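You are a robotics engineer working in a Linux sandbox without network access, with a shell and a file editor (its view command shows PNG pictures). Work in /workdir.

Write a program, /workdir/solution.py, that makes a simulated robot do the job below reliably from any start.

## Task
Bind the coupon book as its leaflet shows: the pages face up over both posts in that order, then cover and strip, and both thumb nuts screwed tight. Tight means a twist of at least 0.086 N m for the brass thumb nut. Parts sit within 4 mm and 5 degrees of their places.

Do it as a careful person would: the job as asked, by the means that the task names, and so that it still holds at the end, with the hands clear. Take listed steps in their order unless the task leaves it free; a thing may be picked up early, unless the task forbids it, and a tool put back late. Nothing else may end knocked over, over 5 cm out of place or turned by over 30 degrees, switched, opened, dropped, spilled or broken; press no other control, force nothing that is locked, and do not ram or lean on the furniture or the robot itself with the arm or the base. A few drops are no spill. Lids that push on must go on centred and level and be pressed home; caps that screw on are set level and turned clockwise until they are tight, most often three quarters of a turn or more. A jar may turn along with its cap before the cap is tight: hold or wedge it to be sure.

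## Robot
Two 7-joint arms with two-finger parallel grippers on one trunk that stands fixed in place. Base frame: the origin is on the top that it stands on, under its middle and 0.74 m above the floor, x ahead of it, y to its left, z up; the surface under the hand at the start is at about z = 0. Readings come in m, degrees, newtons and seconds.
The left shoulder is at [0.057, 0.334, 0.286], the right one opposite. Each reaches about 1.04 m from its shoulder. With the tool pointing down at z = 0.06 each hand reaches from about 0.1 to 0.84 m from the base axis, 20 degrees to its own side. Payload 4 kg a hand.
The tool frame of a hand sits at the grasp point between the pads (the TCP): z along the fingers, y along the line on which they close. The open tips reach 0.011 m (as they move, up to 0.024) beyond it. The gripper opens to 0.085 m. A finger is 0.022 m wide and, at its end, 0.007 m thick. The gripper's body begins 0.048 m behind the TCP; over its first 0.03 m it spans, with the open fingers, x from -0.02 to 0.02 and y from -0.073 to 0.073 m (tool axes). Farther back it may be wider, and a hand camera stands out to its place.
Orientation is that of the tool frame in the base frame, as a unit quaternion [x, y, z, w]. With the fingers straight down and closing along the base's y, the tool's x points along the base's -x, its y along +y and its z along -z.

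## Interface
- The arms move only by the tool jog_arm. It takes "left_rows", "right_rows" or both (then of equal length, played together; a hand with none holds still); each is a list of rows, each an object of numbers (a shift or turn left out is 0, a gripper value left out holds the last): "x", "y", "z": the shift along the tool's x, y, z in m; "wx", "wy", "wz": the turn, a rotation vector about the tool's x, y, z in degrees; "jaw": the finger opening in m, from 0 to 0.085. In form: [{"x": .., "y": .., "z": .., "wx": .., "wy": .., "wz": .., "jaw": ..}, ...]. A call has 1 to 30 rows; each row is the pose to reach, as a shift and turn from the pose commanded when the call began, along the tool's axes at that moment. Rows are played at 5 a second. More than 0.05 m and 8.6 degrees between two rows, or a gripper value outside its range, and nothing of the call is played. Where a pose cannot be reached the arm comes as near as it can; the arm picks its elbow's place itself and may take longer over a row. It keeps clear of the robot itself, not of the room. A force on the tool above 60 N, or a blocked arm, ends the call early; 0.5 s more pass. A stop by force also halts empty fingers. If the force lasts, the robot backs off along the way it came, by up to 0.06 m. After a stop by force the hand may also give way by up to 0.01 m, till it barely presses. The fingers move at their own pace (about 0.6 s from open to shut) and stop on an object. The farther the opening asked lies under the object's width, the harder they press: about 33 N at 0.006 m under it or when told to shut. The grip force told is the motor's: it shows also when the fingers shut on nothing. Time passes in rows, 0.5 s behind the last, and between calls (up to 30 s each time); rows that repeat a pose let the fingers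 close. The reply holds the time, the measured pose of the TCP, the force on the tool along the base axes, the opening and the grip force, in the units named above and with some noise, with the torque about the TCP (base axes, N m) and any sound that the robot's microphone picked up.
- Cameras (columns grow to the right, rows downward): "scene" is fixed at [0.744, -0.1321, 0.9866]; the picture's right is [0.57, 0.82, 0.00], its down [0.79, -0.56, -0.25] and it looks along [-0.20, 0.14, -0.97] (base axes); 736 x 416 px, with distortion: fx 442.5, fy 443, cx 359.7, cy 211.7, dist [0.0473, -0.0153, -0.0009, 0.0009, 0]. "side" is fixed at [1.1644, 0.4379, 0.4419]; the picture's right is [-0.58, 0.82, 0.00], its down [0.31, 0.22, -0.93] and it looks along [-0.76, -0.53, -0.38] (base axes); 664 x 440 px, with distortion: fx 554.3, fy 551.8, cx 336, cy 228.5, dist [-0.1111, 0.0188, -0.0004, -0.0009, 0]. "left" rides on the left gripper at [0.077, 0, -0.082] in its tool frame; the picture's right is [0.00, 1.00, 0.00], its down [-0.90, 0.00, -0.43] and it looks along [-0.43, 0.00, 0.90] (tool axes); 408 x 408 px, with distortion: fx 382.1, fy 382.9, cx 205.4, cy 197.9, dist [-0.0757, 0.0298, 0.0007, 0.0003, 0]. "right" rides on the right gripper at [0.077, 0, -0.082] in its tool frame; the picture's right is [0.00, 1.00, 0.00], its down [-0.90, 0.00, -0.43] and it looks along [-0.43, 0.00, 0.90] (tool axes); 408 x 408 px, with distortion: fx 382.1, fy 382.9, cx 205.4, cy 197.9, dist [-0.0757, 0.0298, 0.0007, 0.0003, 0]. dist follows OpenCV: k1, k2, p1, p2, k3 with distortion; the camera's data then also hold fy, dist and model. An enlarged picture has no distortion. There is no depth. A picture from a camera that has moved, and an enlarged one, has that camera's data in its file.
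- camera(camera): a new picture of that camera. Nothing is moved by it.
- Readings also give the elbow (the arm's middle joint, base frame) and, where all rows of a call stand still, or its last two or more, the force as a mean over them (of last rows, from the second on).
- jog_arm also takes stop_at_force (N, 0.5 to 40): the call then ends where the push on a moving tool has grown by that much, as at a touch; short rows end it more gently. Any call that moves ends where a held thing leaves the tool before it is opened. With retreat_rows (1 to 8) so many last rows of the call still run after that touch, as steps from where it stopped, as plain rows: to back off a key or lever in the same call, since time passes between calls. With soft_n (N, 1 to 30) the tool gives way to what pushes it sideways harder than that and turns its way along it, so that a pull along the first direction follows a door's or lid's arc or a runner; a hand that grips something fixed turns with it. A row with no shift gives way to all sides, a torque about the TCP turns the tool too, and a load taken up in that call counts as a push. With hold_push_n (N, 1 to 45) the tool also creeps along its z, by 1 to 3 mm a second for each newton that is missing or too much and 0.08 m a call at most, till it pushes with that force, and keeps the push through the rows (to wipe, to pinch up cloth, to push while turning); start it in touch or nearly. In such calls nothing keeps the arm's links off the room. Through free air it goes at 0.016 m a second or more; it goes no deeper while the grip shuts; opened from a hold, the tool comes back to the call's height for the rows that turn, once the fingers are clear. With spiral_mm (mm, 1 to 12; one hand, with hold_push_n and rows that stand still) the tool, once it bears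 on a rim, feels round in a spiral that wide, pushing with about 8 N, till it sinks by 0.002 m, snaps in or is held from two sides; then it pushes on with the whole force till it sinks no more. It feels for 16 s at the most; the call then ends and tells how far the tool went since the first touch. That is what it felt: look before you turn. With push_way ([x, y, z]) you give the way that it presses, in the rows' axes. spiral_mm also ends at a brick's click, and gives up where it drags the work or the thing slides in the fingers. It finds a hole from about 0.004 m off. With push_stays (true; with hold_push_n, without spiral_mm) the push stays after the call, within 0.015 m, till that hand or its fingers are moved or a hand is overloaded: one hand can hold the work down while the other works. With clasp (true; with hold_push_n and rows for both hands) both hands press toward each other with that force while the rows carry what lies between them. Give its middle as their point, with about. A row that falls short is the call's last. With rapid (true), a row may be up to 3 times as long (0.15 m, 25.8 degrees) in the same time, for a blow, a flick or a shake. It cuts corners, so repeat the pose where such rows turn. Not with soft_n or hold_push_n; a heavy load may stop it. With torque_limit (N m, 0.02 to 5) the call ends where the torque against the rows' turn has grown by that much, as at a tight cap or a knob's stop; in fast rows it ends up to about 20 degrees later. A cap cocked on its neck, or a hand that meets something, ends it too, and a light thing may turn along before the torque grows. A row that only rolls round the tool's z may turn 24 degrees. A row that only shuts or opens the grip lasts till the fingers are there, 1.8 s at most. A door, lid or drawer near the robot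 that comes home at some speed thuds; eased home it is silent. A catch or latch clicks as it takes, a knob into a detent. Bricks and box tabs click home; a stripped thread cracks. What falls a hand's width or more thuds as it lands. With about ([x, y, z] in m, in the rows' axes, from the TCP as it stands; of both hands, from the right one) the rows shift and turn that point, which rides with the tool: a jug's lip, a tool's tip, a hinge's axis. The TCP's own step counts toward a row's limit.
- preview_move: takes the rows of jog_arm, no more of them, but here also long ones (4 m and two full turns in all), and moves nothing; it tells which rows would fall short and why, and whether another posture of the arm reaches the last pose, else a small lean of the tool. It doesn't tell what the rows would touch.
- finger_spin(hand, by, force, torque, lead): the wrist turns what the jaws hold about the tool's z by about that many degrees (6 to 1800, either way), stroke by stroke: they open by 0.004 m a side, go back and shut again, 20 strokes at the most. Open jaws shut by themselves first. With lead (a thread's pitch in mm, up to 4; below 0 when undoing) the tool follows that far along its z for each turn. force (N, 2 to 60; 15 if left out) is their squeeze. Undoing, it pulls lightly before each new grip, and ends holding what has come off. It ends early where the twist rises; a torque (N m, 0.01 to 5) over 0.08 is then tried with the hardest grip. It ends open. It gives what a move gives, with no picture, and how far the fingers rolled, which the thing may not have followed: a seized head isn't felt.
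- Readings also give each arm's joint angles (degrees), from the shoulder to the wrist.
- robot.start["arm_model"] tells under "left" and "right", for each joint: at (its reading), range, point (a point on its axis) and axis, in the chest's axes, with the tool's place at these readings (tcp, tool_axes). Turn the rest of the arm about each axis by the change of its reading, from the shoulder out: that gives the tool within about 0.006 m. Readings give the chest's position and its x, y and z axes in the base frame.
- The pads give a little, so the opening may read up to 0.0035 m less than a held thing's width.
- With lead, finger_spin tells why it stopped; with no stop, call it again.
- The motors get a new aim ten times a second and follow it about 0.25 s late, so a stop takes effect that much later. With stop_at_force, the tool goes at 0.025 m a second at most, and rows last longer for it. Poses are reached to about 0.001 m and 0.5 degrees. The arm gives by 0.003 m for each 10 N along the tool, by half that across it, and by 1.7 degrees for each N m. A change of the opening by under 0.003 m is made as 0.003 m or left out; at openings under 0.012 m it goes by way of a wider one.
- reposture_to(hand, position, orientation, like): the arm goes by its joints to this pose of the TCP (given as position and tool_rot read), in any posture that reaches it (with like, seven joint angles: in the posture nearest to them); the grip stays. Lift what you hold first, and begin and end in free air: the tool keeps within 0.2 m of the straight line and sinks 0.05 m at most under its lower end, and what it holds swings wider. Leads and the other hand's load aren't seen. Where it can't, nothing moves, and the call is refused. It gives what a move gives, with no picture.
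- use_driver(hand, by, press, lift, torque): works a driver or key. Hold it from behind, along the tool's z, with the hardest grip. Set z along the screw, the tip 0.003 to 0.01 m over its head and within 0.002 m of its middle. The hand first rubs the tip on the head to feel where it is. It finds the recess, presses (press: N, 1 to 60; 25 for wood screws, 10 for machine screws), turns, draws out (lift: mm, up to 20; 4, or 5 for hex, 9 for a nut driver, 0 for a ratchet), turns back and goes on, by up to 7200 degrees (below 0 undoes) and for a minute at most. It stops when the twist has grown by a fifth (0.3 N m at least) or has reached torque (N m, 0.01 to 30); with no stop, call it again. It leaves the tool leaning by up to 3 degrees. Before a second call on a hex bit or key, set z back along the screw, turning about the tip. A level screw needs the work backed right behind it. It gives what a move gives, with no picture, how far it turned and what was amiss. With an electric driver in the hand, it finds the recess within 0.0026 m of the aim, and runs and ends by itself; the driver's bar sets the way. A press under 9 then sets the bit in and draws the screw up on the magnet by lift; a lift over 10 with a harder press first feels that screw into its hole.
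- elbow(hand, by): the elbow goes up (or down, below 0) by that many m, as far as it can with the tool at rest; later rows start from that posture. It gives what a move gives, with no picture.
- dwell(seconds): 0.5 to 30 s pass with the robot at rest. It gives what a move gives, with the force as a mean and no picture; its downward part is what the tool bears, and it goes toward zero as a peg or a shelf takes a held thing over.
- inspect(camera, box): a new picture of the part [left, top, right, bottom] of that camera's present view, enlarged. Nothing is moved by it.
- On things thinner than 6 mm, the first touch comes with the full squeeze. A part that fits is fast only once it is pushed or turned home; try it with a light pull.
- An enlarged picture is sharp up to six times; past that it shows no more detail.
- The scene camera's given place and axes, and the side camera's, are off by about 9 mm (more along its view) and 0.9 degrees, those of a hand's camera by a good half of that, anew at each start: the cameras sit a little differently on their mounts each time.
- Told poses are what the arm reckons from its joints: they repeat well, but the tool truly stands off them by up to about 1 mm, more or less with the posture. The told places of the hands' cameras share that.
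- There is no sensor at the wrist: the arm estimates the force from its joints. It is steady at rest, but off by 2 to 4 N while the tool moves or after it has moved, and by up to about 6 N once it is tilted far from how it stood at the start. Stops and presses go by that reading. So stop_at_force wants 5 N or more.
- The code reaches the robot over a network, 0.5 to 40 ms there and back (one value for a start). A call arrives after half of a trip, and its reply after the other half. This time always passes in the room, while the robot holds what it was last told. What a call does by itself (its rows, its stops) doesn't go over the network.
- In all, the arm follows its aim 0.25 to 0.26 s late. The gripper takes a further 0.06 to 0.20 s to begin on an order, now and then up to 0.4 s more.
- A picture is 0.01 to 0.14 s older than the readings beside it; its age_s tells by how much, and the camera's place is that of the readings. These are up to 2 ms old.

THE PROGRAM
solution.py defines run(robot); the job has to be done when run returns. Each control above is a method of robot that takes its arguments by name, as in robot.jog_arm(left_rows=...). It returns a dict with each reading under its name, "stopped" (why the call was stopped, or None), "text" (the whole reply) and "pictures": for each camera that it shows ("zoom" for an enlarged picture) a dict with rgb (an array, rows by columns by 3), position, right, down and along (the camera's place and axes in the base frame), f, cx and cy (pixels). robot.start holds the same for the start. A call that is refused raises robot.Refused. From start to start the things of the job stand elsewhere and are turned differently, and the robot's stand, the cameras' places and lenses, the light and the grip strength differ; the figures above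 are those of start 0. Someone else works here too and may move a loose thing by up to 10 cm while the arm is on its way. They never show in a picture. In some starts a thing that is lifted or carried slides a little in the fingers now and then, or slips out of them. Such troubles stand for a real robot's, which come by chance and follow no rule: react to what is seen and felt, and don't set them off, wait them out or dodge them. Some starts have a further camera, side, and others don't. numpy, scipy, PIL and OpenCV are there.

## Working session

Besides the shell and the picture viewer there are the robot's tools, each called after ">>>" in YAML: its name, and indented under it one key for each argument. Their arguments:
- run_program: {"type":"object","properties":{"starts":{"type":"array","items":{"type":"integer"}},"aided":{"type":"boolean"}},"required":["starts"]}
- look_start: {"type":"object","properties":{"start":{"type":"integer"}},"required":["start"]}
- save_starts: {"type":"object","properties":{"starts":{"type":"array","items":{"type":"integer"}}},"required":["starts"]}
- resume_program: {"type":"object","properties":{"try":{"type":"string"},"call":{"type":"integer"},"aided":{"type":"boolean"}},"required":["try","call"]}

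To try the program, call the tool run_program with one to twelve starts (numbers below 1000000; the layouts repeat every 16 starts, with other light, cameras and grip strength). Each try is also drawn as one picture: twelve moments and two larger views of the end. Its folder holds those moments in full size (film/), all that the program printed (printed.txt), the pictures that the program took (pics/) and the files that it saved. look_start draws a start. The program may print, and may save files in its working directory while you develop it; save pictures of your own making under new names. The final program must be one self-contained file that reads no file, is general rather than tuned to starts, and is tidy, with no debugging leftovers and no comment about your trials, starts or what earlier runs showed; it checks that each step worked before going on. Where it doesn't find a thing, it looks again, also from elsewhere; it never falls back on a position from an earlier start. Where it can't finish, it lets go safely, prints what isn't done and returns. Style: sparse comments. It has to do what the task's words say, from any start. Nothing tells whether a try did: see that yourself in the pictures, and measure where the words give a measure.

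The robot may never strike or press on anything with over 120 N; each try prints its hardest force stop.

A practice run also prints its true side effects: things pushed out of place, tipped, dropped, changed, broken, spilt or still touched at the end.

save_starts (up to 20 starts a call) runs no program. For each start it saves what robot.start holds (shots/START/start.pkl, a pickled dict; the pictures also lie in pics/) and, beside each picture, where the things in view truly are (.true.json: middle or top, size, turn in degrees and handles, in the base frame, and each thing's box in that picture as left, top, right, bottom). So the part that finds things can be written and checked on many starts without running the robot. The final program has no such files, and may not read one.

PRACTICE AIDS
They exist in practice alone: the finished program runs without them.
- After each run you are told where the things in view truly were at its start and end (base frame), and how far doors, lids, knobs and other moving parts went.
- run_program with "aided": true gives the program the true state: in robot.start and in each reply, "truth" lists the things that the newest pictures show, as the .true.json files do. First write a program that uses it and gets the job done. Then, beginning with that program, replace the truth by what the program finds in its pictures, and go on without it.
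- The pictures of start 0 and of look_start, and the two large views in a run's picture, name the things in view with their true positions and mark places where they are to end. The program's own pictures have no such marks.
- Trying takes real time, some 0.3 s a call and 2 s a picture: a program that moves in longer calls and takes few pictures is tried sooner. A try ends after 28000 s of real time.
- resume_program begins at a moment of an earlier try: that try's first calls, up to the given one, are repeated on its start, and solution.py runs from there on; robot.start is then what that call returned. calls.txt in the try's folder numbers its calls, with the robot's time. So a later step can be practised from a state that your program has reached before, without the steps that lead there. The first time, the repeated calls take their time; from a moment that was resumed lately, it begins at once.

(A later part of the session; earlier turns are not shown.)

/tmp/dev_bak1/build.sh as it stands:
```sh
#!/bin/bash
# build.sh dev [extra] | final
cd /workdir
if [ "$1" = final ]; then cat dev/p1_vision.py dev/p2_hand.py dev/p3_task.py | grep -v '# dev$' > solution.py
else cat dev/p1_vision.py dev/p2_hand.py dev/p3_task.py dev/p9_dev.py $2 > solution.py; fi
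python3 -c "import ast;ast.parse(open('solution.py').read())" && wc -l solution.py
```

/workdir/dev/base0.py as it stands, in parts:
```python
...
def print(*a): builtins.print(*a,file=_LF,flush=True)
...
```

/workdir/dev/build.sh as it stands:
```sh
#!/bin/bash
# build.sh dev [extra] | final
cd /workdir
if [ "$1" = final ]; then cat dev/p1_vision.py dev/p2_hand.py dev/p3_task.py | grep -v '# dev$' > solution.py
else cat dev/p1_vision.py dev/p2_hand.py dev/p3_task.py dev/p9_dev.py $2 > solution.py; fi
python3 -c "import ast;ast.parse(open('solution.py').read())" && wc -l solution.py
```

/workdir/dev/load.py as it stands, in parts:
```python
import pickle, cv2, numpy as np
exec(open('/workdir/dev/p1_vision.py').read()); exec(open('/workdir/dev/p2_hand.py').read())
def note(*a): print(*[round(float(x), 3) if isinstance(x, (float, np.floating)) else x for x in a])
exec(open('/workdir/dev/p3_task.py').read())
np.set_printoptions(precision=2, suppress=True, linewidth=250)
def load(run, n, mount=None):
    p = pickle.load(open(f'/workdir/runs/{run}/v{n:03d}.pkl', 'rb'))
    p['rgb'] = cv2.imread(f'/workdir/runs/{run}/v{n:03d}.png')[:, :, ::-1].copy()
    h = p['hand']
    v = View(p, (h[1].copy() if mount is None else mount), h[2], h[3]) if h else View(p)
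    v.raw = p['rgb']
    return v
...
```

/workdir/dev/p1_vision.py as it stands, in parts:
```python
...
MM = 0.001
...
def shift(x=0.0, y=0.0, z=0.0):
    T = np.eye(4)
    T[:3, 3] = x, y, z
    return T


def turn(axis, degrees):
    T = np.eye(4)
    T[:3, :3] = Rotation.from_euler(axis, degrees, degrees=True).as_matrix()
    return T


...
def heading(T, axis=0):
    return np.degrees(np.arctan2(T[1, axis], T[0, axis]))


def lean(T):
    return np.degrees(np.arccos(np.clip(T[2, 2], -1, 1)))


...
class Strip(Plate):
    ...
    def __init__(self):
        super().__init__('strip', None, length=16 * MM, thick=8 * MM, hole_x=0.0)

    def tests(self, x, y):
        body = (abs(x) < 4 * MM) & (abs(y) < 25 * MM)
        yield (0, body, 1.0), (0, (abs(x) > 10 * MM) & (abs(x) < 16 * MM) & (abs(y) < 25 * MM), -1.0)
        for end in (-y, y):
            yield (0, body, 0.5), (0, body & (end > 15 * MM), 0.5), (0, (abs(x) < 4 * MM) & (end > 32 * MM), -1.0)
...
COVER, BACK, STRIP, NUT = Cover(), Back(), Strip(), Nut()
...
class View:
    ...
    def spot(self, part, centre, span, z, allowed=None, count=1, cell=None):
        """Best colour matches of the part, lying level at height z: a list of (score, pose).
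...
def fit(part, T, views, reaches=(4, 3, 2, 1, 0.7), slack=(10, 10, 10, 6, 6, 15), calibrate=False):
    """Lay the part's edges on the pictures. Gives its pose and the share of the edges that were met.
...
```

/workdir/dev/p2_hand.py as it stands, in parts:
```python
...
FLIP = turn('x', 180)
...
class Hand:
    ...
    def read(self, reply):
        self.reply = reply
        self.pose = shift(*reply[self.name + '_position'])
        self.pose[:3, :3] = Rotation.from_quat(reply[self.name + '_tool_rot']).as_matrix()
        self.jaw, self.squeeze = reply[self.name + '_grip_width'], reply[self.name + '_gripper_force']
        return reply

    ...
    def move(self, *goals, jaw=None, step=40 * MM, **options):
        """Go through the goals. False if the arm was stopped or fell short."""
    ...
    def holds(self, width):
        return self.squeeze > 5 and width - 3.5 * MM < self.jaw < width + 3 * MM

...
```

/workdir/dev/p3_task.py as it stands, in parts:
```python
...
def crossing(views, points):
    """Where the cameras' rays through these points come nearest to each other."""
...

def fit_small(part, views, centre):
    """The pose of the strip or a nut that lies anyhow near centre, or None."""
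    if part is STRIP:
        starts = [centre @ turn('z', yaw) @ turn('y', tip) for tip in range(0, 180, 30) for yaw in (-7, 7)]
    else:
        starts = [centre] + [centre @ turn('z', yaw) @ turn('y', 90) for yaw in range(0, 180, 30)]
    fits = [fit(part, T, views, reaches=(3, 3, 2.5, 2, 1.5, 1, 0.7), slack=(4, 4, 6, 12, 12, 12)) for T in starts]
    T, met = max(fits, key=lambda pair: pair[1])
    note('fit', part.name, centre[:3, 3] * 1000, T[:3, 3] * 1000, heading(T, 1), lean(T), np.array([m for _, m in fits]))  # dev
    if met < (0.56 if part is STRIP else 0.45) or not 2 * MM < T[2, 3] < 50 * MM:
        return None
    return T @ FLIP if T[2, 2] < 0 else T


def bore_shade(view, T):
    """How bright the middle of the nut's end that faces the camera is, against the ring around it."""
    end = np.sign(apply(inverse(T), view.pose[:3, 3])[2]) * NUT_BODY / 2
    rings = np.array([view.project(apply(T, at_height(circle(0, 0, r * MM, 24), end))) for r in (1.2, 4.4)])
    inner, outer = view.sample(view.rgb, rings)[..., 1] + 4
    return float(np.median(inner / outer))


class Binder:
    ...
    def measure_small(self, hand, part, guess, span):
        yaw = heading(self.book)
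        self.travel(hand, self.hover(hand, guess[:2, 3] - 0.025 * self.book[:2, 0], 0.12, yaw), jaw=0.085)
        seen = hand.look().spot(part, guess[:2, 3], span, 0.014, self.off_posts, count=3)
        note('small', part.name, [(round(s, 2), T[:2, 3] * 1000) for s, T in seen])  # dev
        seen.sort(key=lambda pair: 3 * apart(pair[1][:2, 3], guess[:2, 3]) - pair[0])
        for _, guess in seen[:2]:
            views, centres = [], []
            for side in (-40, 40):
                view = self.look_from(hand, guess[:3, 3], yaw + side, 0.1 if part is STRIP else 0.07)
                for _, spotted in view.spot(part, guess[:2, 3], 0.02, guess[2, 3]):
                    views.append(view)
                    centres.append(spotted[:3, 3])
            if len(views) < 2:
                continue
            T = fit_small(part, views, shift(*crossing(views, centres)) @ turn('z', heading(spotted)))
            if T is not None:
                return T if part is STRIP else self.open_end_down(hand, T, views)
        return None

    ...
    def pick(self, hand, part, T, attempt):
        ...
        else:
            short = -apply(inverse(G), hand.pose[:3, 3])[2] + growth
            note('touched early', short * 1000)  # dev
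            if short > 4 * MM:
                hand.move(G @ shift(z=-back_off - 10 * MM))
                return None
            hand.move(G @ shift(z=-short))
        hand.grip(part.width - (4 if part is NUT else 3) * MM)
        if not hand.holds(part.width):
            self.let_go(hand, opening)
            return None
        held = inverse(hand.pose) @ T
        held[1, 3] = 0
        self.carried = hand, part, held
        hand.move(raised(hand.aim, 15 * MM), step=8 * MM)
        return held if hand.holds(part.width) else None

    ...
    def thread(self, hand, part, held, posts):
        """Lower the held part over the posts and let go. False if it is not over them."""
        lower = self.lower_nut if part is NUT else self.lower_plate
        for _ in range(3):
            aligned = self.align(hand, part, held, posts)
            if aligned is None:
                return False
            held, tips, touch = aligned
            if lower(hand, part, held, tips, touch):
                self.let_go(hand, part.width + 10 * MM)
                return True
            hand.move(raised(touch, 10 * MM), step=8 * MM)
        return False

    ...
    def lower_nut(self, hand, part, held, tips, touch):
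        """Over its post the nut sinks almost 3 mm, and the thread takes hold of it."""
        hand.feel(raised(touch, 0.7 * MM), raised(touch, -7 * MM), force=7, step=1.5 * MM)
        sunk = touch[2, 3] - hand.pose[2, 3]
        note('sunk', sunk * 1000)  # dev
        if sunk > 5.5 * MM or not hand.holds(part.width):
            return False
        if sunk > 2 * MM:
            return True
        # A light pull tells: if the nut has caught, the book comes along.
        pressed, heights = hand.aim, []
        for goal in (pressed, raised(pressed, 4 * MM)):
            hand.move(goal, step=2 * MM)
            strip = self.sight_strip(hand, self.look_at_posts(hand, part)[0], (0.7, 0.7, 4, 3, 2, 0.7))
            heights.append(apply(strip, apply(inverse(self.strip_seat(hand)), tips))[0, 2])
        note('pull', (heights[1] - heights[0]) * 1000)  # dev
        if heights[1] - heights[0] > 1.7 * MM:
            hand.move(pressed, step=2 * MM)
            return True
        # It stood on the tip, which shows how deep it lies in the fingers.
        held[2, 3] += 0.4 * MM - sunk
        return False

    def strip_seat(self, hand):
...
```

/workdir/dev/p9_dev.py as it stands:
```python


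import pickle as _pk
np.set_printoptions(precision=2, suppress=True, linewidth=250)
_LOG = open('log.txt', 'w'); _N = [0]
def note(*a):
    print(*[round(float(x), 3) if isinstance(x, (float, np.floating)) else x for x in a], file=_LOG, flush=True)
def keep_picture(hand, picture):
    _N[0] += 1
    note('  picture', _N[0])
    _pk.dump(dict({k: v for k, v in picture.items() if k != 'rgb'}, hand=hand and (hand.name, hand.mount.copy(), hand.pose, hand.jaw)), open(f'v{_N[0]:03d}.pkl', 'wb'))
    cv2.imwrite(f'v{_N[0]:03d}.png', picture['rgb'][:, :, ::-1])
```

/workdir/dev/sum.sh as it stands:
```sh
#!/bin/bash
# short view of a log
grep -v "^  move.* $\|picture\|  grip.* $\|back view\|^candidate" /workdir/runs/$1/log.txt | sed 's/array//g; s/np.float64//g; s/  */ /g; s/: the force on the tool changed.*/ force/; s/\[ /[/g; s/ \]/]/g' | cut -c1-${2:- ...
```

```bash
cd /workdir && python3 - <<'E'
import re
p=open('dev/p1_vision.py').read()
p=p.replace("""thick=8 * MM, hole_x=0.0)

    def tests""","""thick=8 * MM, hole_x=0.0)

    def channels(self, view):
        return 18 * np.sqrt(view.rgb + 4)

    def tests""")
open('dev/p1_vision.py','w').write(p)
p=open('dev/p3_task.py').read()
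a=p.index("def fit_small"); b=p.index("def bore_shade")
p=p[:a]+'''def fit_small(part, views, centres, yaw):
    """The pose of the strip or a nut that lies anyhow and is seen near these centres, or None."""
    if part is STRIP:
        ways = [turn('z', yaw) @ turn('y', tip) for tip in range(0, 180, 30)]
    else:
        ways = [np.eye(4)] + [turn('z', angle) @ turn('y', 90) for angle in range(0, 180, 30)]
    starts = [shift(*place) @ way for place in (crossing(views, centres), np.mean(centres, axis=0)) for way in ways]
    rough = [fit(part, T, views, reaches=(4, 4, 3, 3, 2.5, 2), slack=(6, 6, 10, 12, 20, 20))[0] for T in starts]
    fits = [fit(part, T, views, reaches=(2.5, 2, 1.5, 1, 0.7), slack=(4, 4, 6, 12, 12, 12)) for T in rough]
    T, met = max(fits, key=lambda pair: pair[1])
    note('fit', part.name, T[:3, 3] * 1000, heading(T, 1), lean(T), np.array([m for _, m in fits]))  # dev
    if met < (0.6 if part is STRIP else 0.45) or not 2 * MM < T[2, 3] < 50 * MM:
        return None
    return T @ FLIP if T[2, 2] < 0 else T


'''+p[b:]
p=p.replace("fit_small(part, views, shift(*crossing(views, centres)) @ turn('z', heading(spotted)))","fit_small(part, views, centres, heading(spotted))")
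p=p.replace("""        lower = self.lower_nut if part is NUT else self.lower_plate
        for _ in range(3):
""","""        # A nut that has missed is tipped in the fingers, and has to be taken anew.
        lower, goes = (self.lower_nut, 1) if part is NUT else (self.lower_plate, 3)
        for _ in range(goes):
""")
p=p.replace("""        if sunk > 5.5 * MM or not hand.holds(part.width):
            return False
        if sunk > 2 * MM:
            return True
""","""        if not hand.holds(part.width):
            return False
        if 2 * MM < sunk < 3.2 * MM:
            return True
""")
p=p.replace("""        if heights[1] - heights[0] > 1.7 * MM:
            hand.move(pressed, step=2 * MM)
            return True
        # It stood on the tip, which shows how deep it lies in the fingers.
        held[2, 3] += 0.4 * MM - sunk
        return False
""","""        caught = heights[1] - heights[0] > 1.7 * MM
        if caught:
            hand.move(pressed, step=2 * MM)
        return caught
""")
open('dev/p3_task.py','w').write(p)
E
cat > /tmp/t.py <<'E'
exec(open('/workdir/dev/load.py').read())
import glob,re
for run in ('013_start0','013_start3','014_start3','015_start3','016_start3','017_start15'):
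    pics=[]
    for line in open(f'/workdir/runs/{run}/log.txt'):
        if line.startswith('  picture'): pics.append(int(line.split()[1]))
        if line.startswith('fit nut'):
            nums=[float(x) for x in re.findall(r'-?\d+\.?\d*',line)]
            views=[load(run,pics[-2]),load(run,pics[-1])]
            sp=[v.spot(NUT,np.array(nums[:2])*MM,0.02,0.014) for v in views]
            print(run,pics[-2],line.strip()[:170])
            if all(sp): fit_small(NUT,views,[s[0][1][:3,3] for s in sp],0)
E
python3 /tmp/t.py
```

```text
013_start0 67 fit nut [532.83 -14.47  12.65] [532.76 -12.71  15.46] 90.521 3.848 [0.84 0.58 0.35 0.34 0.52 0.47 0.49]
fit nut [532.75 -12.65  15.76] 90.503 5.244 [0.79 0.6  0.31 0.41 0.58 0.59 0.54 0.78 0.6  0.31 0.4  0.58 0.6  0.54]
013_start0 78 fit nut [486.82 -71.66  14.07] [487.3  -70.57  15.42] 90.755 3.257 [0.82 0.56 0.36 0.33 0.56 0.51 0.5 ]
fit nut [487.26 -70.42  15.85] 88.083 6.138 [0.77 0.58 0.34 0.32 0.59 0.57 0.51 0.76 0.58 0.35 0.41 0.58 0.57 0.51]
013_start3 69 fit nut [556.78 164.61  16.18] [556.78 164.97  15.59] 90.349 1.507 [0.83 0.39 0.53 0.38 0.33 0.37 0.53]
fit nut [556.72 164.98  15.71] 88.188 0.667 [0.83 0.39 0.55 0.57 0.34 0.38 0.59 0.83 0.41 0.55 0.55 0.34 0.4  0.6 ]
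013_start3 84 fit nut [622.89  34.61  16.19] [622.77  34.89  15.61] 89.152 1.269 [0.82 0.4  0.49 0.41 0.34 0.44 0.51]
fit nut [622.71  34.89  15.75] 88.317 0.537 [0.81 0.42 0.57 0.51 0.36 0.4  0.58 0.81 0.4  0.56 0.58 0.36 0.38 0.58]
013_start3 92 fit nut [335.57  88.96  13.93] [335.19  89.49  15.59] 91.067 1.181 [0.85 0.38 0.56 0.4  0.32 0.39 0.56]
fit nut [335.13  89.5   15.75] 92.719 0.879 [0.82 0.42 0.58 0.61 0.35 0.59 0.59 0.82 0.42 0.58 0.62 0.35 0.59 0.59]
013_start3 103 fit nut [328.16  95.64  16.2 ] [328.5   95.33  16.81] 88.175 89.24 [0.47 0.88 0.86 0.6  0.65 0.43 0.86]
fit nut [328.5   95.33  16.81] -91.824 85.816 [0.48 0.87 0.87 0.58 0.57 0.53 0.87 0.48 0.87 0.87 0.58 0.57 0.53 0.87]
013_start3 109 fit nut [512.96 414.75  16.19] [512.19 414.84  14.87] 90.434 1.0 [0.82 0.43 0.52 0.37 0.32 0.44 0.54]
fit nut [512.17 414.84  14.98] 89.632 1.15 [0.84 0.41 0.62 0.37 0.39 0.39 0.56 0.84 0.44 0.61 0.36 0.4  0.39 0.58]
013_start3 117 fit nut [337.18  75.71  13.92] [336.73  76.89  15.42] 89.892 0.496 [0.81 0.36 0.5  0.38 0.32 0.52 0.54]
fit nut [336.63  76.91  15.69] 90.317 1.964 [0.78 0.38 0.55 0.32 0.3  0.62 0.6  0.78 0.38 0.55 0.32 0.29 0.62 0.6 ]
013_start3 121 fit nut [514.22 412.25  16.2 ] [513.68 412.34  16.69] -119.244 93.433 [0.39 0.83 0.27 0.54 0.5  0.76 0.84]
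fit nut [513.67 412.36  16.69] -118.994 89.611 [0.4  0.84 0.44 0.53 0.52 0.84 0.84 0.4  0.84 0.44 0.53 0.52 0.84 0.84]
013_start3 125 fit nut [514.26 412.29  14.13] [513.78 412.31  16.43] -119.496 94.358 [0.4  0.83 0.29 0.55 0.43 0.56 0.83]
fit nut [513.75 412.31  16.47] -119.298 90.441 [0.4  0.84 0.43 0.52 0.5  0.84 0.84 0.4  0.84 0.43 0.52 0.5  0.84 0.84]
013_start3 129 fit nut [514.36 412.26  14.14] [513.67 412.21  16.47] -119.099 93.794 [0.36 0.84 0.27 0.55 0.47 0.45 0.84]
fit nut [513.61 412.23  16.58] -118.537 89.38 [0.41 0.86 0.44 0.54 0.52 0.85 0.86 0.41 0.86 0.44 0.54 0.52 0.85 0.86]
013_start3 133 fit nut [513.52 412.83  16.35] [513.57 412.38  17.02] 61.912 86.003 [0.38 0.83 0.26 0.55 0.47 0.76 0.82]
fit nut [513.57 412.41  16.98] -118.958 89.891 [0.4  0.84 0.45 0.53 0.52 0.85 0.85 0.4  0.85 0.42 0.53 0.51 0.84 0.85]
013_start3 137 fit nut [514.15 412.33  14.12] [513.67 412.24  16.6 ] -119.315 91.623 [0.39 0.87 0.26 0.57 0.47 0.45 0.88]
fit nut [513.64 412.23  16.63] -119.022 87.194 [0.4  0.84 0.46 0.55 0.5  0.84 0.73 0.44 0.84 0.46 0.55 0.52 0.84 0.84]
013_start3 141 fit nut [514.25 412.19  14.13] [513.73 412.32  16.29] -119.294 92.045 [0.37 0.86 0.28 0.57 0.48 0.52 0.87]
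fit nut [513.69 412.32  16.38] 61.674 92.018 [0.41 0.85 0.45 0.55 0.55 0.85 0.85 0.41 0.85 0.45 0.55 0.55 0.85 0.85]
013_start3 145 fit nut [514.31 412.27  14.12] [513.8  412.18  16.36] -119.178 91.752 [0.37 0.86 0.25 0.57 0.53 0.54 0.88]
fit nut [513.77 412.18  16.42] -118.985 87.637 [0.42 0.85 0.48 0.55 0.53 0.86 0.86 0.42 0.85 0.48 0.55 0.53 0.86 0.86]
015_start3 16 fit nut [556.83 164.54  16.19] [556.54 165.13  15.92] 89.92 0.782 [0.86 0.43 0.54 0.33 0.37 0.38 0.58]
fit nut [556.53 165.14  15.94] 90.884 0.712 [0.85 0.44 0.57 0.59 0.37 0.37 0.59 0.85 0.44 0.58 0.59 0.37 0.35 0.59]
015_start3 21 fit nut [442.52 404.18  52.49] [443.7  405.09  48.54] 89.724 6.451 [0.7  0.35 0.41 0.42 0.32 0.32 0.53]
fit nut [443.7  405.09  48.53] 89.071 6.658 [0.7  0.34 0.56 0.41 0.33 0.38 0.55 0.09 0.07 0.1  0.1  0.09 0.08 0.09]
016_start3 16 fit nut [556.41 164.64  16.13] [556.68 165.16  15.46] 90.904 1.4 [0.8  0.4  0.49 0.34 0.34 0.36 0.58]
fit nut [556.71 165.17  15.39] 90.498 1.667 [0.8  0.42 0.58 0.58 0.37 0.4  0.61 0.79 0.42 0.58 0.58 0.37 0.4  0.61]
017_start15 96 fit nut [570.3  167.71  14.03] [570.23 168.15  15.1 ] 90.431 3.383 [0.83 0.42 0.53 0.38 0.43 0.38 0.57]
fit nut [570.21 168.14  15.12] 89.755 3.801 [0.83 0.44 0.57 0.4  0.32 0.39 0.59 0.83 0.44 0.57 0.37 0.33 0.38 0.59]
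017_start15 104 fit nut [534.57 225.83  20.58] [533.24 226.13  23.19] -119.193 87.068 [0.22 0.24 0.28 0.29 0.29 0.18 0.31]
fit nut [532.96 225.92  24.05] -120.864 84.326 [0.29 0.26 0.28 0.31 0.29 0.31 0.33 0.23 0.25 0.25 0.25 0.27 0.23 0.32]
017_start15 106 fit nut [537.91 225.16  14.  ] [536.41 223.98  15.42] -150.303 83.896 [0.26 0.26 0.24 0.22 0.27 0.28 0.28]
fit nut [533.15 225.28  22.79] -117.59 86.354 [0.27 0.36 0.32 0.29 0.35 0.28 0.38 0.28 0.28 0.21 0.24 0.27 0.29 0.36]
017_start15 109 fit nut [657.35 -10.99   4.24] [656.43 -10.76   7.16] 85.754 95.035 [0.49 0.87 0.44 0.58 0.64 0.53 0.86]
fit nut [656.43 -10.77   7.15] -94.376 84.75 [0.5  0.87 0.5  0.6  0.63 0.57 0.87 0.5  0.87 0.87 0.62 0.63 0.59 0.87]
017_start15 114 fit nut [ 522.4  -204.74   14.  ] [ 522.16 -204.63   15.19] 90.407 1.994 [0.84 0.39 0.55 0.57 0.28 0.31 0.57]
fit nut [ 522.16 -204.63   15.2 ] 88.98 2.012 [0.83 0.42 0.58 0.6  0.37 0.33 0.59 0.83 0.42 0.58 0.6  0.37 0.33 0.59]
```

```bash
cd /workdir && dev/build.sh dev
```

```text
1383 solution.py
```

>>> run_program:
  starts: [19,31,21,26,20,18]

```text
start 19: the program ran to its end; ended at 1042 s after 460 calls; force stops 0; side effects: none; picture: runs/018_start19/film.png
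truly, at the start (base frame, m): purple coupon page middle [0.389, 0.225, 0.019], turned 88.0 degrees; blue coupon page middle [0.555, -0.12, 0.019], turned 93.0 degrees; teal coupon page middle [0.556, 0.32, 0.019], turned 92.0 degrees; green coupon page middle [0.388, -0.025, 0.019], turned 87.0 degrees; yellow coupon page middle [0.556, 0.225, 0.019], turned 87.0 degrees; orange coupon page middle [0.388, -0.12, 0.019], turned 92.0 degrees; red coupon page middle [0.389, 0.32, 0.019], turned 93.0 degrees; cream heart cover middle [0.552, -0.025, 0.02], turned 92.0 degrees; walnut binding strip middle [0.583, 0.083, 0.013], turned 164.0 degrees; brass thumb nut middle [0.623, 0.035, 0.015], turned 10.0 degrees; brass thumb nut middle [0.557, 0.165, 0.015], turned 35.0 degrees; coupon book leaflet middle [0.174, 0.023, 0.133], turned 96.0 degrees; coupon book back middle [0.44, 0.1, 0.027], turned 90.0 degrees; coupon book board middle [0.47, 0.1, 0.009], turned 90.0 degrees
truly, at the end (base frame, m): purple coupon page middle [0.444, 0.1, 0.013], turned 90.0 degrees; blue coupon page middle [0.445, 0.1, 0.015], turned 90.0 degrees; teal coupon page middle [0.444, 0.1, 0.017], turned 90.0 degrees; green coupon page middle [0.444, 0.1, 0.019], turned 90.0 degrees; yellow coupon page middle [0.444, 0.101, 0.021], turned 90.0 degrees; orange coupon page middle [0.444, 0.1, 0.023], turned 90.0 degrees; red coupon page middle [0.444, 0.1, 0.025], turned 90.0 degrees; cream heart cover middle [0.441, 0.1, 0.027], turned 90.0 degrees; walnut binding strip middle [0.381, 0.1, 0.033], turned -90.0 degrees; brass thumb nut middle [0.381, 0.119, 0.043], turned 45.0 degrees; brass thumb nut middle [0.381, 0.081, 0.043], turned 47.0 degrees

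start 31: the program ran to its end; ended at 1203 s after 519 calls; force stops 0; side effects: none; picture: runs/018_start31/film.png
truly, at the start (base frame, m): purple coupon page middle [0.389, 0.225, 0.019], turned 88.0 degrees; blue coupon page middle [0.555, -0.12, 0.019], turned 93.0 degrees; teal coupon page middle [0.556, 0.32, 0.019], turned 92.0 degrees; green coupon page middle [0.388, -0.025, 0.019], turned 87.0 degrees; yellow coupon page middle [0.556, 0.225, 0.019], turned 87.0 degrees; orange coupon page middle [0.388, -0.12, 0.019], turned 92.0 degrees; red coupon page middle [0.389, 0.32, 0.019], turned 93.0 degrees; cream heart cover middle [0.552, -0.025, 0.02], turned 92.0 degrees; walnut binding strip middle [0.657, 0.073, 0.008], turned -85.0 degrees; brass thumb nut middle [0.656, -0.011, 0.007], turned 86.0 degrees; brass thumb nut middle [0.57, 0.168, 0.015], turned -98.0 degrees
truly, at the end (base frame, m): purple coupon page middle [0.444, 0.1, 0.013], turned 90.0 degrees; blue coupon page middle [0.444, 0.1, 0.015], turned 90.0 degrees; teal coupon page middle [0.444, 0.099, 0.017], turned 90.0 degrees; green coupon page middle [0.444, 0.099, 0.019], turned 90.0 degrees; yellow coupon page middle [0.444, 0.1, 0.021], turned 90.0 degrees; orange coupon page middle [0.444, 0.1, 0.023], turned 90.0 degrees; red coupon page middle [0.444, 0.1, 0.025], turned 90.0 degrees; cream heart cover middle [0.44, 0.1, 0.027], turned 90.0 degrees; walnut binding strip middle [0.38, 0.1, 0.033], turned 90.0 degrees; brass thumb nut middle [0.38, 0.081, 0.043], turned -31.0 degrees; brass thumb nut middle [0.38, 0.119, 0.043], turned -82.0 degrees

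start 21: the program ran to its end; ended at 1199 s after 549 calls; force stops 0; side effects: none; picture: runs/018_start21/film.png
truly, at the start (base frame, m): purple coupon page middle [0.504, 0.167, 0.019], turned 43.0 degrees; blue coupon page middle [0.379, -0.195, 0.019], turned 48.0 degrees; teal coupon page middle [0.69, 0.116, 0.019], turned 47.0 degrees; green coupon page middle [0.328, -0.01, 0.019], turned 42.0 degrees; yellow coupon page middle [0.622, 0.049, 0.019], turned 42.0 degrees; orange coupon page middle [0.261, -0.077, 0.019], turned 47.0 degrees; red coupon page middle [0.572, 0.235, 0.019], turned 48.0 degrees; cream heart cover middle [0.443, -0.125, 0.02], turned 47.0 degrees; walnut binding strip middle [0.601, -0.104, 0.008], turned 48.0 degrees; brass thumb nut middle [0.383, -0.281, 0.015], turned -104.0 degrees; brass thumb nut middle [0.462, -0.068, 0.015], turned 109.0 degrees; coupon book board middle [0.474, 0.021, 0.009], turned 45.0 degrees; coupon book back middle [0.453, 0.042, 0.027], turned 45.0 degrees; coupon book leaflet middle [0.269, 0.238, 0.133], turned 48.0 degrees
truly, at the end (base frame, m): purple coupon page middle [0.451, 0.031, 0.013], turned 45.0 degrees; blue coupon page middle [0.451, 0.032, 0.015], turned 45.0 degrees; teal coupon page middle [0.451, 0.031, 0.017], turned 45.0 degrees; green coupon page middle [0.451, 0.032, 0.019], turned 45.0 degrees; yellow coupon page middle [0.451, 0.032, 0.021], turned 45.0 degrees; orange coupon page middle [0.451, 0.031, 0.023], turned 45.0 degrees; red coupon page middle [0.45, 0.031, 0.025], turned 45.0 degrees; cream heart cover middle [0.448, 0.034, 0.027], turned 45.0 degrees; walnut binding strip middle [0.406, 0.077, 0.033], turned -136.0 degrees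; brass thumb nut middle [0.393, 0.063, 0.043], turned 161.0 degrees; brass thumb nut middle [0.42, 0.09, 0.043], turned 10.0 degrees; coupon book leaflet middle [0.269, 0.238, 0.133], turned 48.0 degrees; old order card middle [-0.025, 0.548, 0.161], turned 48.0 degrees

start 26: the simulator could not run this start; take another

start 20: the program ran to its end; ended at 1023 s after 431 calls; force stops 0; side effects: none; picture: runs/018_start20/film.png
truly, at the start (base frame, m): purple coupon page middle [0.328, 0.01, 0.019], turned 133.0 degrees; blue coupon page middle [0.69, -0.116, 0.019], turned 138.0 degrees; teal coupon page middle [0.379, 0.195, 0.019], turned 137.0 degrees; green coupon page middle [0.505, -0.167, 0.019], turned 132.0 degrees; yellow coupon page middle [0.446, 0.128, 0.019], turned 132.0 degrees; orange coupon page middle [0.572, -0.234, 0.019], turned 137.0 degrees; red coupon page middle [0.26, 0.077, 0.019], turned 138.0 degrees; cream heart cover middle [0.62, -0.051, 0.02], turned 137.0 degrees; walnut binding strip middle [0.566, 0.033, 0.013], turned 59.0 degrees; brass thumb nut middle [0.553, 0.099, 0.015], turned -169.0 degrees; brass thumb nut middle [0.695, 0.011, 0.006], turned 146.0 degrees; coupon book back middle [0.453, -0.042, 0.027], turned 135.0 degrees; coupon book leaflet middle [0.241, -0.183, 0.133], turned 135.0 degrees; coupon book board middle [0.474, -0.021, 0.009], turned 135.0 degrees
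truly, at the end (base frame, m): purple coupon page middle [0.454, -0.04, 0.013], turned 135.0 degrees; blue coupon page middle [0.454, -0.04, 0.015], turned 135.0 degrees; teal coupon page middle [0.454, -0.039, 0.017], turned 135.0 degrees; green coupon page middle [0.454, -0.04, 0.019], turned 136.0 degrees; yellow coupon page middle [0.455, -0.04, 0.021], turned 135.0 degrees; orange coupon page middle [0.454, -0.04, 0.023], turned 135.0 degrees; red coupon page middle [0.454, -0.04, 0.025], turned 135.0 degrees; cream heart cover middle [0.451, -0.042, 0.027], turned 135.0 degrees; walnut binding strip middle [0.41, -0.086, 0.033], turned 135.0 degrees; brass thumb nut middle [0.423, -0.098, 0.043], turned -98.0 degrees; brass thumb nut middle [0.396, -0.071, 0.043], turned 127.0 degrees; coupon book leaflet middle [0.241, -0.183, 0.133], turned 135.0 degrees

start 18: the program ran to its end; ended at 972 s after 425 calls; force stops 0; side effects: none; picture: runs/018_start18/film.png
truly, at the start (base frame, m): purple coupon page middle [0.389, 0.225, 0.019], turned 88.0 degrees; blue coupon page middle [0.555, -0.12, 0.019], turned 93.0 degrees; teal coupon page middle [0.556, 0.32, 0.019], turned 92.0 degrees; green coupon page middle [0.388, -0.025, 0.019], turned 87.0 degrees; yellow coupon page middle [0.556, 0.225, 0.019], turned 87.0 degrees; orange coupon page middle [0.388, -0.12, 0.019], turned 92.0 degrees; red coupon page middle [0.389, 0.32, 0.019], turned 93.0 degrees; cream heart cover middle [0.552, -0.025, 0.02], turned 92.0 degrees; walnut binding strip middle [0.628, 0.089, 0.013], turned 73.0 degrees; brass thumb nut middle [0.543, 0.127, 0.015], turned -4.0 degrees; brass thumb nut middle [0.564, 0.41, 0.015], turned 165.0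 degrees; coupon book leaflet middle [0.176, 0.037, 0.133], turned 95.0 degrees; coupon book back middle [0.44, 0.1, 0.027], turned 90.0 degrees; coupon book board middle [0.47, 0.1, 0.009], turned 90.0 degrees
truly, at the end (base frame, m): purple coupon page middle [0.444, 0.1, 0.013], turned 90.0 degrees; blue coupon page middle [0.444, 0.1, 0.015], turned 91.0 degrees; teal coupon page middle [0.444, 0.1, 0.017], turned 90.0 degrees; green coupon page middle [0.444, 0.1, 0.019], turned 90.0 degrees; yellow coupon page middle [0.444, 0.1, 0.021], turned 90.0 degrees; orange coupon page middle [0.444, 0.1, 0.023], turned 90.0 degrees; red coupon page middle [0.444, 0.1, 0.025], turned 90.0 degrees; cream heart cover middle [0.44, 0.1, 0.027], turned 90.0 degrees; walnut binding strip middle [0.38, 0.1, 0.033], turned 90.0 degrees; brass thumb nut middle [0.38, 0.118, 0.043], turned 5.0 degrees; brass thumb nut middle [0.381, 0.08, 0.043], turned 143.0 degrees
```

```bash
cd /workdir; ls runs | tail -8; for s in 19 31 21 20 18; do echo == $s; cat runs/018_start$s/printed.txt; done; dev/sum.sh 018_start21 190 | head -230
```

```text
015_start3
016_start3
017_start15
018_start18
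018_start19
018_start20
018_start21
018_start31
== 19
== 31
== 21
== 20
== 18
mount right [3.13 4.8 -7.89] [-0.31 0.09 -0.49] [452.66 43.3 10.5] 135.077 0.734
mount left [1.23 2.62 2.66] [0.08 -0.13 -0.27] [451.97 43.34 10.5] 135.102 0.814
sheet purple page 0.87 [501.04 170.25 19.02] 133.08 0.26 0.874
grasp purple page [473.68 199.42 32.69] 133.08 0.26 room 5.773 roll 29.021 of 9
still there [0.16 0.25 0.1] 0.853
held purple page [-40. -0.4 12.54] [-0.89 0.06 0.4] 0.841 (0, 0, 0) was [-40.03 0. 12.94]
posts [-0.02 0.05 0.21 -0.04 0.05 0.19] 0.664 (0, -1.5)
held purple page [-40.19 0.12 12.58] [-0.7 -0.01 0.3] 0.815 (0, 0, 0) was [-40. -0.4 12.54]
sunk 24.123 holes [0.63 0.77]
seated purple page [-0.32 0.36 -0.38 -0.33 0.36 -0.19] 0.01 0.295 [0.8 0.63 0.64] True
sheet blue page 0.88 [376.88 -191.13 19.67] 138.132 0.302 0.804
grasp blue page [342.68 -160.46 33.57] 138.132 0.302 room 6.991 roll -73.144 of 11
still there [-0.35 -0.01 -0.13] 0.814
held blue page [-46.52 -0.32 14.1] [-0.67 -0.24 0.36] 0.887 (0, 0, 0) was [-46.39 0. 13.55]
posts [0.03 -0.77 0.18 0.19 -0.77 0.22] 0.757 (0, 0)
held blue page [-46.14 -0.2 13.57] [-1.02 -0.06 0.33] 0.905 (0, 0, 0) was [-46.52 -0.32 14.1]
sunk 23.645 holes [-0.21 -0.01]
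seated blue page [-0.25 -0.57 0.1 -0.28 -0.57 0.17] 0.043 0.196 [0.88 0.88 0.88] True
sheet teal page 0.83 [686.4 119.23 19.1] 137.08 0.129 0.871
grasp teal page [652.71 150.52 32.81] 137.08 0.129 room 6.987 roll 25.802 of 11
still there [0.21 0.24 -0.16] 0.874
held teal page [-45.95 0.25 17.46] [-0.43 4.34 0.08] 0.806 (0, 0, 0) was [-45.98 0. 13.47]
held teal page [-45.67 0.33 17.28] [-0.48 4.18 -0.02] 0.83 (0, 0, 0) was [-45.95 0.25 17.46]
posts [-0.04 -0.64 0.14 0.17 -0.64 0.15] 0.776 (0, 0)
held teal page [-45.89 0.4 17.27] [-0.75 4.26 -0.05] 0.816 (0, 0, 0) was [-45.67 0.33 17.28]
sunk 21.679 holes [-0.21 -0.62]
seated teal page [-0.37 0.1 -0.04 -0.11 0.1 -0.15] -0.385 0.181 [0.85 0.85 0.62] True
sheet green page 0.86 [324.78 -6.07 19.] 132.085 0.106 0.878
grasp green page [297.98 23.6 32.74] 132.085 0.106 room 5.331 roll -4.261 of 9
still there [-0.11 0.26 0.08] 0.864
held green page [-39.86 0.2 13.35] [-0.91 0.16 -0.05] 0.823 (0, 0, 0) was [-39.86 0. 13.49]
posts [-0.19 -0.32 0.08 -0.08 -0.32 0.09] 0.786 (0, 0)
held green page [-39.67 -0.05 13.23] [-0.56 0.21 0.02] 0.76 (0, 0, 0) was [-39.86 0.2 13.35]
sunk 19.014 holes [-0.1 0.37]
seated green page [0.09 -0.64 0.16 0.15 -0.64 0.02] -0.101 0.21 [0.81 0.81 0.78] True
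sheet yellow page 0.82 [619.4 52.28 18.43] 132.097 0.181 0.886
grasp yellow page [588.58 86.45 32.04] 132.097 0.181 room 6.981 roll 22.932 of 11
still there [0.01 0.16 0.24] 0.921
held yellow page [-45.9 -0.01 13.03] [-0.63 -0.11 0.19] 0.888 (0, 0, 0) was [-45.54 0. 13.52]
posts [-0.35 -0.48 0.25 -0.19 -0.48 0.2] 0.779 (0, 0)
held yellow page [-45.54 0. 12.99] [-0.58 -0.14 0.1] 0.857 (0, 0, 0) was [-45.9 -0.01 13.03]
sunk 17.144 holes [-0.17 0.19]
seated yellow page [-1.02 -0.86 -0.32 -0.78 -0.86 -0.28] -0.371 0.123 [0.89 0.89 0.89] True
sheet orange page 0.81 [257.72 -72.76 19.98] 137.119 0.516 0.818
grasp orange page [228.54 -45.56 33.94] 137.119 0.516 room 6.456 roll -102.139 of 10
still there [0.24 -0.36 -0.85] 0.902
held orange page [-39.78 0.14 14.36] [-0.57 -0.06 0.12] 0.91 (0, 0, 0) was [-39.94 0. 13.74]
posts [-0.52 -0.66 -0.12 -0.41 -0.66 -0.15] 0.759 (0, 0)
 move right [425.21 71.42 43.53] miss [0.5 -0.99 10.18] [0.32 0.04 0.05] F [-0.4, -1.5, 2.0] jaw 0.056 18.3 q [26. 55. -40. 83. -141. -57. -121.] 314.0 stopped in row 8 (right hand) force
held orange page [-39.83 -0.02 14.47] [-0.74 0.31 0.02] 0.803 (0, 0, 0) was [-39.78 0.14 14.36]
sunk 6.139 holes [0.89 0.29]
seated orange page [0.48 -0.5 0.8 0.4 -0.5 0.91] 0.128 0.585 [0.79 0.8 0.79] True
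sheet red page 0.88 [568.2 237.44 18.31] 138.123 0.838 0.784
grasp red page [538.26 264.03 31.85] 138.123 0.838 room 5.066 roll 33.602 of 8
still there [0.32 -0.4 -0.08] 0.83
 move left [432.01 63.55 73.72] miss [-0.78 -0.88 11.58] [-0.02 -0.36 -0.06] F [0.6, -0.3, 1.0] jaw 0.053 0.0 q [2. 50. -56. 100. -132. -58. -32.] 348.1 stopped in row 18 (left hand): the he
sheet orange page 0.55 [497.31 -17.8 21.59] -47.054 5.981 0.202
sheet orange page 0.55 [500.71 -21.54 20.82] -46.029 2.713 0.166
sheet orange page 0.55 [494.14 -12.42 31.03] -45.392 4.011 0.2
book None
sheet red page 0.73 [472.41 68.65 22.67] 146.628 6.486 0.353
sheet red page 0.73 [476.15 67.53 13.08] 146.757 3.626 0.358
sheet red page 0.73 [468.37 69.18 30.92] 147.185 6.779 0.445
sheet red page 0.6 [429.77 91.71 26.78] -29.131 11.412 0.398
sheet red page 0.6 [418.03 105.96 6.06] -32.612 9.433 0.381
sheet red page 0.6 [435.62 90.29 37.53] -31.35 15.637 0.633
sheet red page 0.61 [467.91 71.17 30.74] 149.013 18.856 0.872
grasp red page [445.65 87.98 51.54] 149.013 18.856 room 10.034 roll -4.466 of 10
still there [0.15 -0.64 1.14] 0.844
held red page [-31.07 -0.04 12.44] [0.53 -0.56 0.03] 0.89 (0, 0, 0) was [-31.93 0. 14.1]
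posts None 0.4 (0, -1.5)
lay 0 [544.95 257.92 30.95] 138.159 32.979
 preview every row is in reach
 move left [544.95 257.92 24.95] miss [0.39 -0.11 7.75] [-0.05 0.25 0.] F [-0.2, -0.7, 3.3] jaw 0.056 19.2 q [-19. 55. -48. 97. -128. -52. -9.] 407.3 stopped in row 10 (left hand) force
sheet orange page 0.77 [447.1 34.76 23.57] 134.084 1.373 0.76
book (([-4.87, -8.58]), (-1.017803688115083))
sheet red page 0.88 [568.86 237.33 18.91] 138.354 0.121 0.876
grasp red page [544.96 258.56 35.15] 138.354 0.121 room 6.998 roll 32.858 of 8
still there [0.03 0.13 0.1] 0.919
held red page [-32.25 0.21 15.65] [0.51 -0.22 -0.12] 0.877 (0, 0, 0) was [-32. 0. 15.6]
posts [-0.85 -0.06 0.14 -1.26 -0.06 0.16] 0.721 (-1.5, 0)
 move left [425.5 57.19 45.52] miss [0.33 0.61 8.39] [0.1 -0.41 -0.02] F [-0.2, -1.2, 1.3] jaw 0.056 19.2 q [8. 50. -48. 102. -132. -51. -33.] 439.0 stopped in row 9 (left hand) force
held red page [-33.06 0.26 16.38] [0.48 1.07 -0.28] 0.85 (0, 0, 0) was [-32.25 0.21 15.65]
sunk 6.972 holes [0.34 -1.25]
seated red page [-0.96 0.73 -0.34 -1.01 0.73 -0.14] 0.08 0.321 [0.87 0.87 0.87] True
sheet cover 1.08 [439.8 -131.87 20.33] 137.004 0.631 0.858
grasp cover [406.3 -100.57 34.97] 137.004 0.631 room 6.98 roll -76.748 of 11
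still there [0.03 0.36 -0.39] 0.923
 move right [423.83 58.92 74.59] miss [76.41 99.8 8.93] [-0.66 -0.52 2.41] F [0.1, -1.5, 0.8] jaw 0.053 0.0 q [8. 43. -45. 104. -141. -50. -115.] 471.4 stopped in row 8 (right hand): the hel
sheet red page 0.77 [448.25 33.55 25.23] 134.096 0.685 0.855
book (([1.15, -1.22]), (0.012001212101051375))
sheet cover 1.1 [436.4 -122.45 20.] 136.801 0.621 0.861
grasp cover [403.03 -90.97 34.55] 136.801 0.621 room 6.957 roll -78.278 of 11
still there [0.1 -0.04 -0.75] 0.949
held cover [-45.57 0.04 14.62] [0.07 -0.18 0.09] 0.943 (0, 0, 0) was [-45.16 0. 14.36]
posts None 0.4 (0, -1.5)
 move right [415.34 67.38 47.24] miss [-0.01 0.08 13.96] [0.23 0.3 -0.07] F [0.9, -1.0, 1.9] jaw 0.056 18.1 q [26. 53. -40. 86. -141. -56. -123.] 496.8 stopped in row 6 (right hand) force
held cover [-45.2 -0.14 14.5] [-0.1 -0.12 0.06] 0.908 (0, 0, 0) was [-45.57 0.04 14.62]
sunk -0.181 holes [-0.34 0.24]
held cover [-45.6 -0.14 14.92] [0.15 -0.12 0.17] 0.935 (0, 0, 0) was [-45.57 0.04 14.62]
posts [-0.92 -0.55 -0.09 -0.99 -0.55 -0.06] 0.429 (0, -1.5)
 move right [416.45 67.18 47.28] miss [-0.02 0.24 7.12] [-0.17 -0.24 -0.25] F [1.4, 0.5, 2.7] jaw 0.056 18.9 q [26. 53. -40. 86. -142. -55. -123.] 507.4 stopped in row 9 (right hand) force
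held cover [-45.48 -0.12 14.68] [-0.04 -0.15 0.04] 0.917 (0, 0, 0) was [-45.6 -0.14 14.92]
sunk 6.774 holes [-0.35 -0.12]
seated cover [-0.92 -0.39 12.72 -0.87 -0.39 12.78] -0.089 5.93 [0.45 0.92 0.92] True
seated cover [-0.94 -0.88 -0.05 -0.95 -0.88 0.22] 0.008 0.485 [0.9 0.9 0.9] True
small strip [((1.29), ([599.93, -102.72])), ((0.48), ([623.68, -82.72])), ((0.48), ([579.93, -126.47]))]
fit strip [602.52 -105.77 7.59] -135.358 140.982 [0.41 0.66 0.45 0.45 0.82 0.82 0.39 0.41 0.45 0.45 0.82 0.82]
grasp strip [606.74 -110.03 23.26] -45.358 0.0 room 3.678 roll 112.476 of 2
still there [-0.46 -0.31 0.32] 0.822
lay 0.503 [275.79 -233.95 31.17] 134.084 -70.49
 move right [315.29 -219.18 85.] miss [126.45 97.23 -0.38] [-0.07 0.27 81.98] F [1.5, -1.0, -0.3] jaw 0.053 0.0 q [-16. 53. -64. 105. -124. -61. -14.] 564.4 stopped in row 17 (right hand): t
small strip [((0.92), ([506.35, -124.4]))]
fit strip [503.33 -122.52 13.4] 154.843 179.107 [0.91 0.91 0.45 0.15 0.35 0.91 0.91 0.91 0.45 0.2 0.42 0.91]
grasp strip [504.83 -119.66 31.02] -115.151 0.893 room 4.611 roll 39.267 of 3
still there [0. 0.19 -0.13] 0.943
held strip [3. -0.27 19.01] [0.41 -1.23 -0.06] 0.876 (0, 0, 0) was [3.59 0. 17.96]
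posts [-0.18 -0.88 0.08 -0.28 -0.88 0.08] 0.542 (0, -1.5)
 move right [408.62 75.96 52.44] miss [0.42 -0.41 7.07] [-0.12 -0.14 0.15] F [1.5, -1.5, 1.3] jaw 0.056 20.2 q [28. 52. -36. 86. -146. -53. -120.] 601.5 stopped in row 10 (right hand) force
held strip [2.96 0.15 18.82] [1.28 -0.99 0.22] 0.845 (0, 0, 0) was [3. -0.27 19.01]
sunk 8.026 holes [1.06 0.14]
seated strip [-0.46 -1.08 -0.95 -1.02 -1.08 -0.62] 0.854 0.909 [0.84 0.84 0.79] True
small nut [((0.91), ([459.43, -75.18])), ((0.21), ([495.68, -26.43])), ((0.21), ([416.93, -98.93]))]
fit nut [459.41 -74.3 16.03] 90.407 2.072 [0.8 0.58 0.4 0.38 0.6 0.56 0.57 0.81 0.58 0.39 0.33 0.6 0.56 0.57]
shade top [1.0462788343429565, 1.0462608337402344]
grasp nut [459.41 -74.3 37.89] -135.916 0.0 room 10.03 roll 11.247 of 105
still there [-0.49 -0.32 0.13] 0.856
 move right [428.28 82.69 86.25] miss [-86.22 135.16 -3.3] [1.17 2.41 89.6] F [0.7, -0.3, -1.0] jaw 0.01 0.0 q [-3. 56. -64. 98. -124. -64. -35.] 642.9 stopped in row 5 (right hand): the hel
sheet cover 0.93 [448.31 35. 27.7] 134.046 1.174 0.861
book (([1.21, 0.24]), (-0.038030233741725476))
small nut [((0.93), ([458.16, -74.3])), ((0.22), ([496.91, -26.8])), ((0.21), ([416.91, -99.3]))]
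fit nut [457.75 -73.6 15.82] 90.703 1.264 [0.8 0.59 0.37 0.38 0.59 0.59 0.55 0.8 0.59 0.37 0.37 0.59 0.59 0.55]
shade top [1.0263770818710327, 1.0029878616333008]
grasp nut [457.75 -73.6 37.68] -135.916 0.0 room 9.824 roll 11.069 of 105
still there [-0.31 -0.31 0.28] 0.789
held nut [0.78 0.05 21.68] [0.26 -1.88 -136.63] 0.962 (0, 0, 0) was [0.31 0. 21.68]
posts [-1. -1.24 -0.08] 0.831 (-1.5, 0)
sunk 2.982
strip on posts [1.62 -1.03 -0.6] 0.139 [0.7 0.66 0.6]
nut on post 0 [0.79 0.82 4.36] 0.73 [0.34 0.45 0.82 0.82]
spin 720 0.12 720.0 None [419.5 91.4 65.] 0.324 [28.7, 54.6, -40.4, 80.5, -141.7, -59.2, -77.5] 747.1
spin 720 0.12 720.0 None [419.3 91.4 64.5] 0.324 [28.8, 54.5, -40.2, 80.6, -141.8, -58.9, -77.7] 800.8
spin 720 0.12 688.0 the twist at the wrist rose to the torque asked for [420.3 91.5 63.7] 0.472 [20.5, 64.7, -63.2, 80.1, -121.0, -71.2, 26.4] 870.3
spin 60 0.16 2.0 the twist at the wrist rose to the torque asked for [418.6 91.5 65.3] 0.162 [17.7, 72.5, -77.1, 80.0, -109.9, -81.1, 75.5] 884.4
strip on posts [0.83 -0.15 -0.88] 0.099 [0.78 0.73 0.64]
nut on post 0 [0.29 0.42 0.29] 0.638 [0.69 0.7 0.68 0.35]
small nut [((0.26), ([493.68, -25.22])), ((0.23), ([467.43, -33.97]))]
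fit nut [493.36 -46.27 -38.98] 135.018 87.815 [0.16 0.11 0.3 0.31 0.09 0.22 0.22 0.08 0.09 0.17 0.14 0.13 0.17 0.1]
small nut [((0.86), ([379.43, -287.68]))]
fit nut [379.63 -287.24 15.91] 89.516 1.201 [0.83 0.58 0.35 0.33 0.58 0.42 0.54 0.84 0.59 0.33 0.33 0.59 0.51 0.54]
shade top [1.0418014526367188, 1.0330593585968018]
grasp nut [379.63 -287.24 37.77] -150.916 0.0 room 9.912 roll 20.838 of 105
still there [-0.6 -0.33 0.4] 0.817
held nut [0.65 0.16 22.19] [-0.91 -1.37 -150.21] 0.874 (0, 0, 0) was [0.21 0. 22.19]
posts [-1.38 -1.21 0.09] 0.826 (-1.5, 0)
 move right [394.09 64.33 66.28] miss [-0.37 0.37 4.21] [0.2 0.01 0.37] F [0.9, 0.9, 2.1] jaw 0.015 18.8 q [27. 51. -40. 88. -143. -56. -124.] 958.5 stopped in row 10 (right hand) force
sunk 2.784
strip on posts [1.33 -0.59 -0.82] 0.02 [0.67 0.56 0.54]
nut on post 1 [0.28 0.56 5.96] 0.205 [0.64 0.69 0.76 0.79]
spin 720 0.12 720.0 None [393.3 63.8 63.9] 0.472 [27.4, 50.6, -39.0, 89.1, -143.5, -53.9, -78.9] 1023.7
spin 720 0.12 720.0 None [391.7 63.1 63.2] 0.573 [26.7, 51.3, -40.8, 89.1, -141.7, -54.9, -80.1] 1077.0
spin 720 0.12 701.0 the twist at the wrist rose to the torque asked for [392.1 64. 64.2] 0.362 [24.1, 53.3, -46.7, 89.3, -135.7, -57.4, -69.0] 1139.0
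spin 60 0.16 2.0 the twist at the wrist rose to the torque asked for [392. 64.2 67.1] 0.115 [14.1, 73.0, -81.2, 89.1, -107.3, -81.8, 65.9] 1155.7
strip on posts [0.7 -0.48 -0.94] 0.171 [0.67 0.57 0.5]
nut on post 1 [0.3 0.63 1.46] 0.514 [0.78 0.79 0.8 0.29]
spin 90 0.12 2.0 the twist at the wrist rose to the torque asked for [419.1 90.8 65.7] 0.362 [17.1, 73.5, -79.1, 80.7, -108.0, -82.0, 74.5] 1187.0
```

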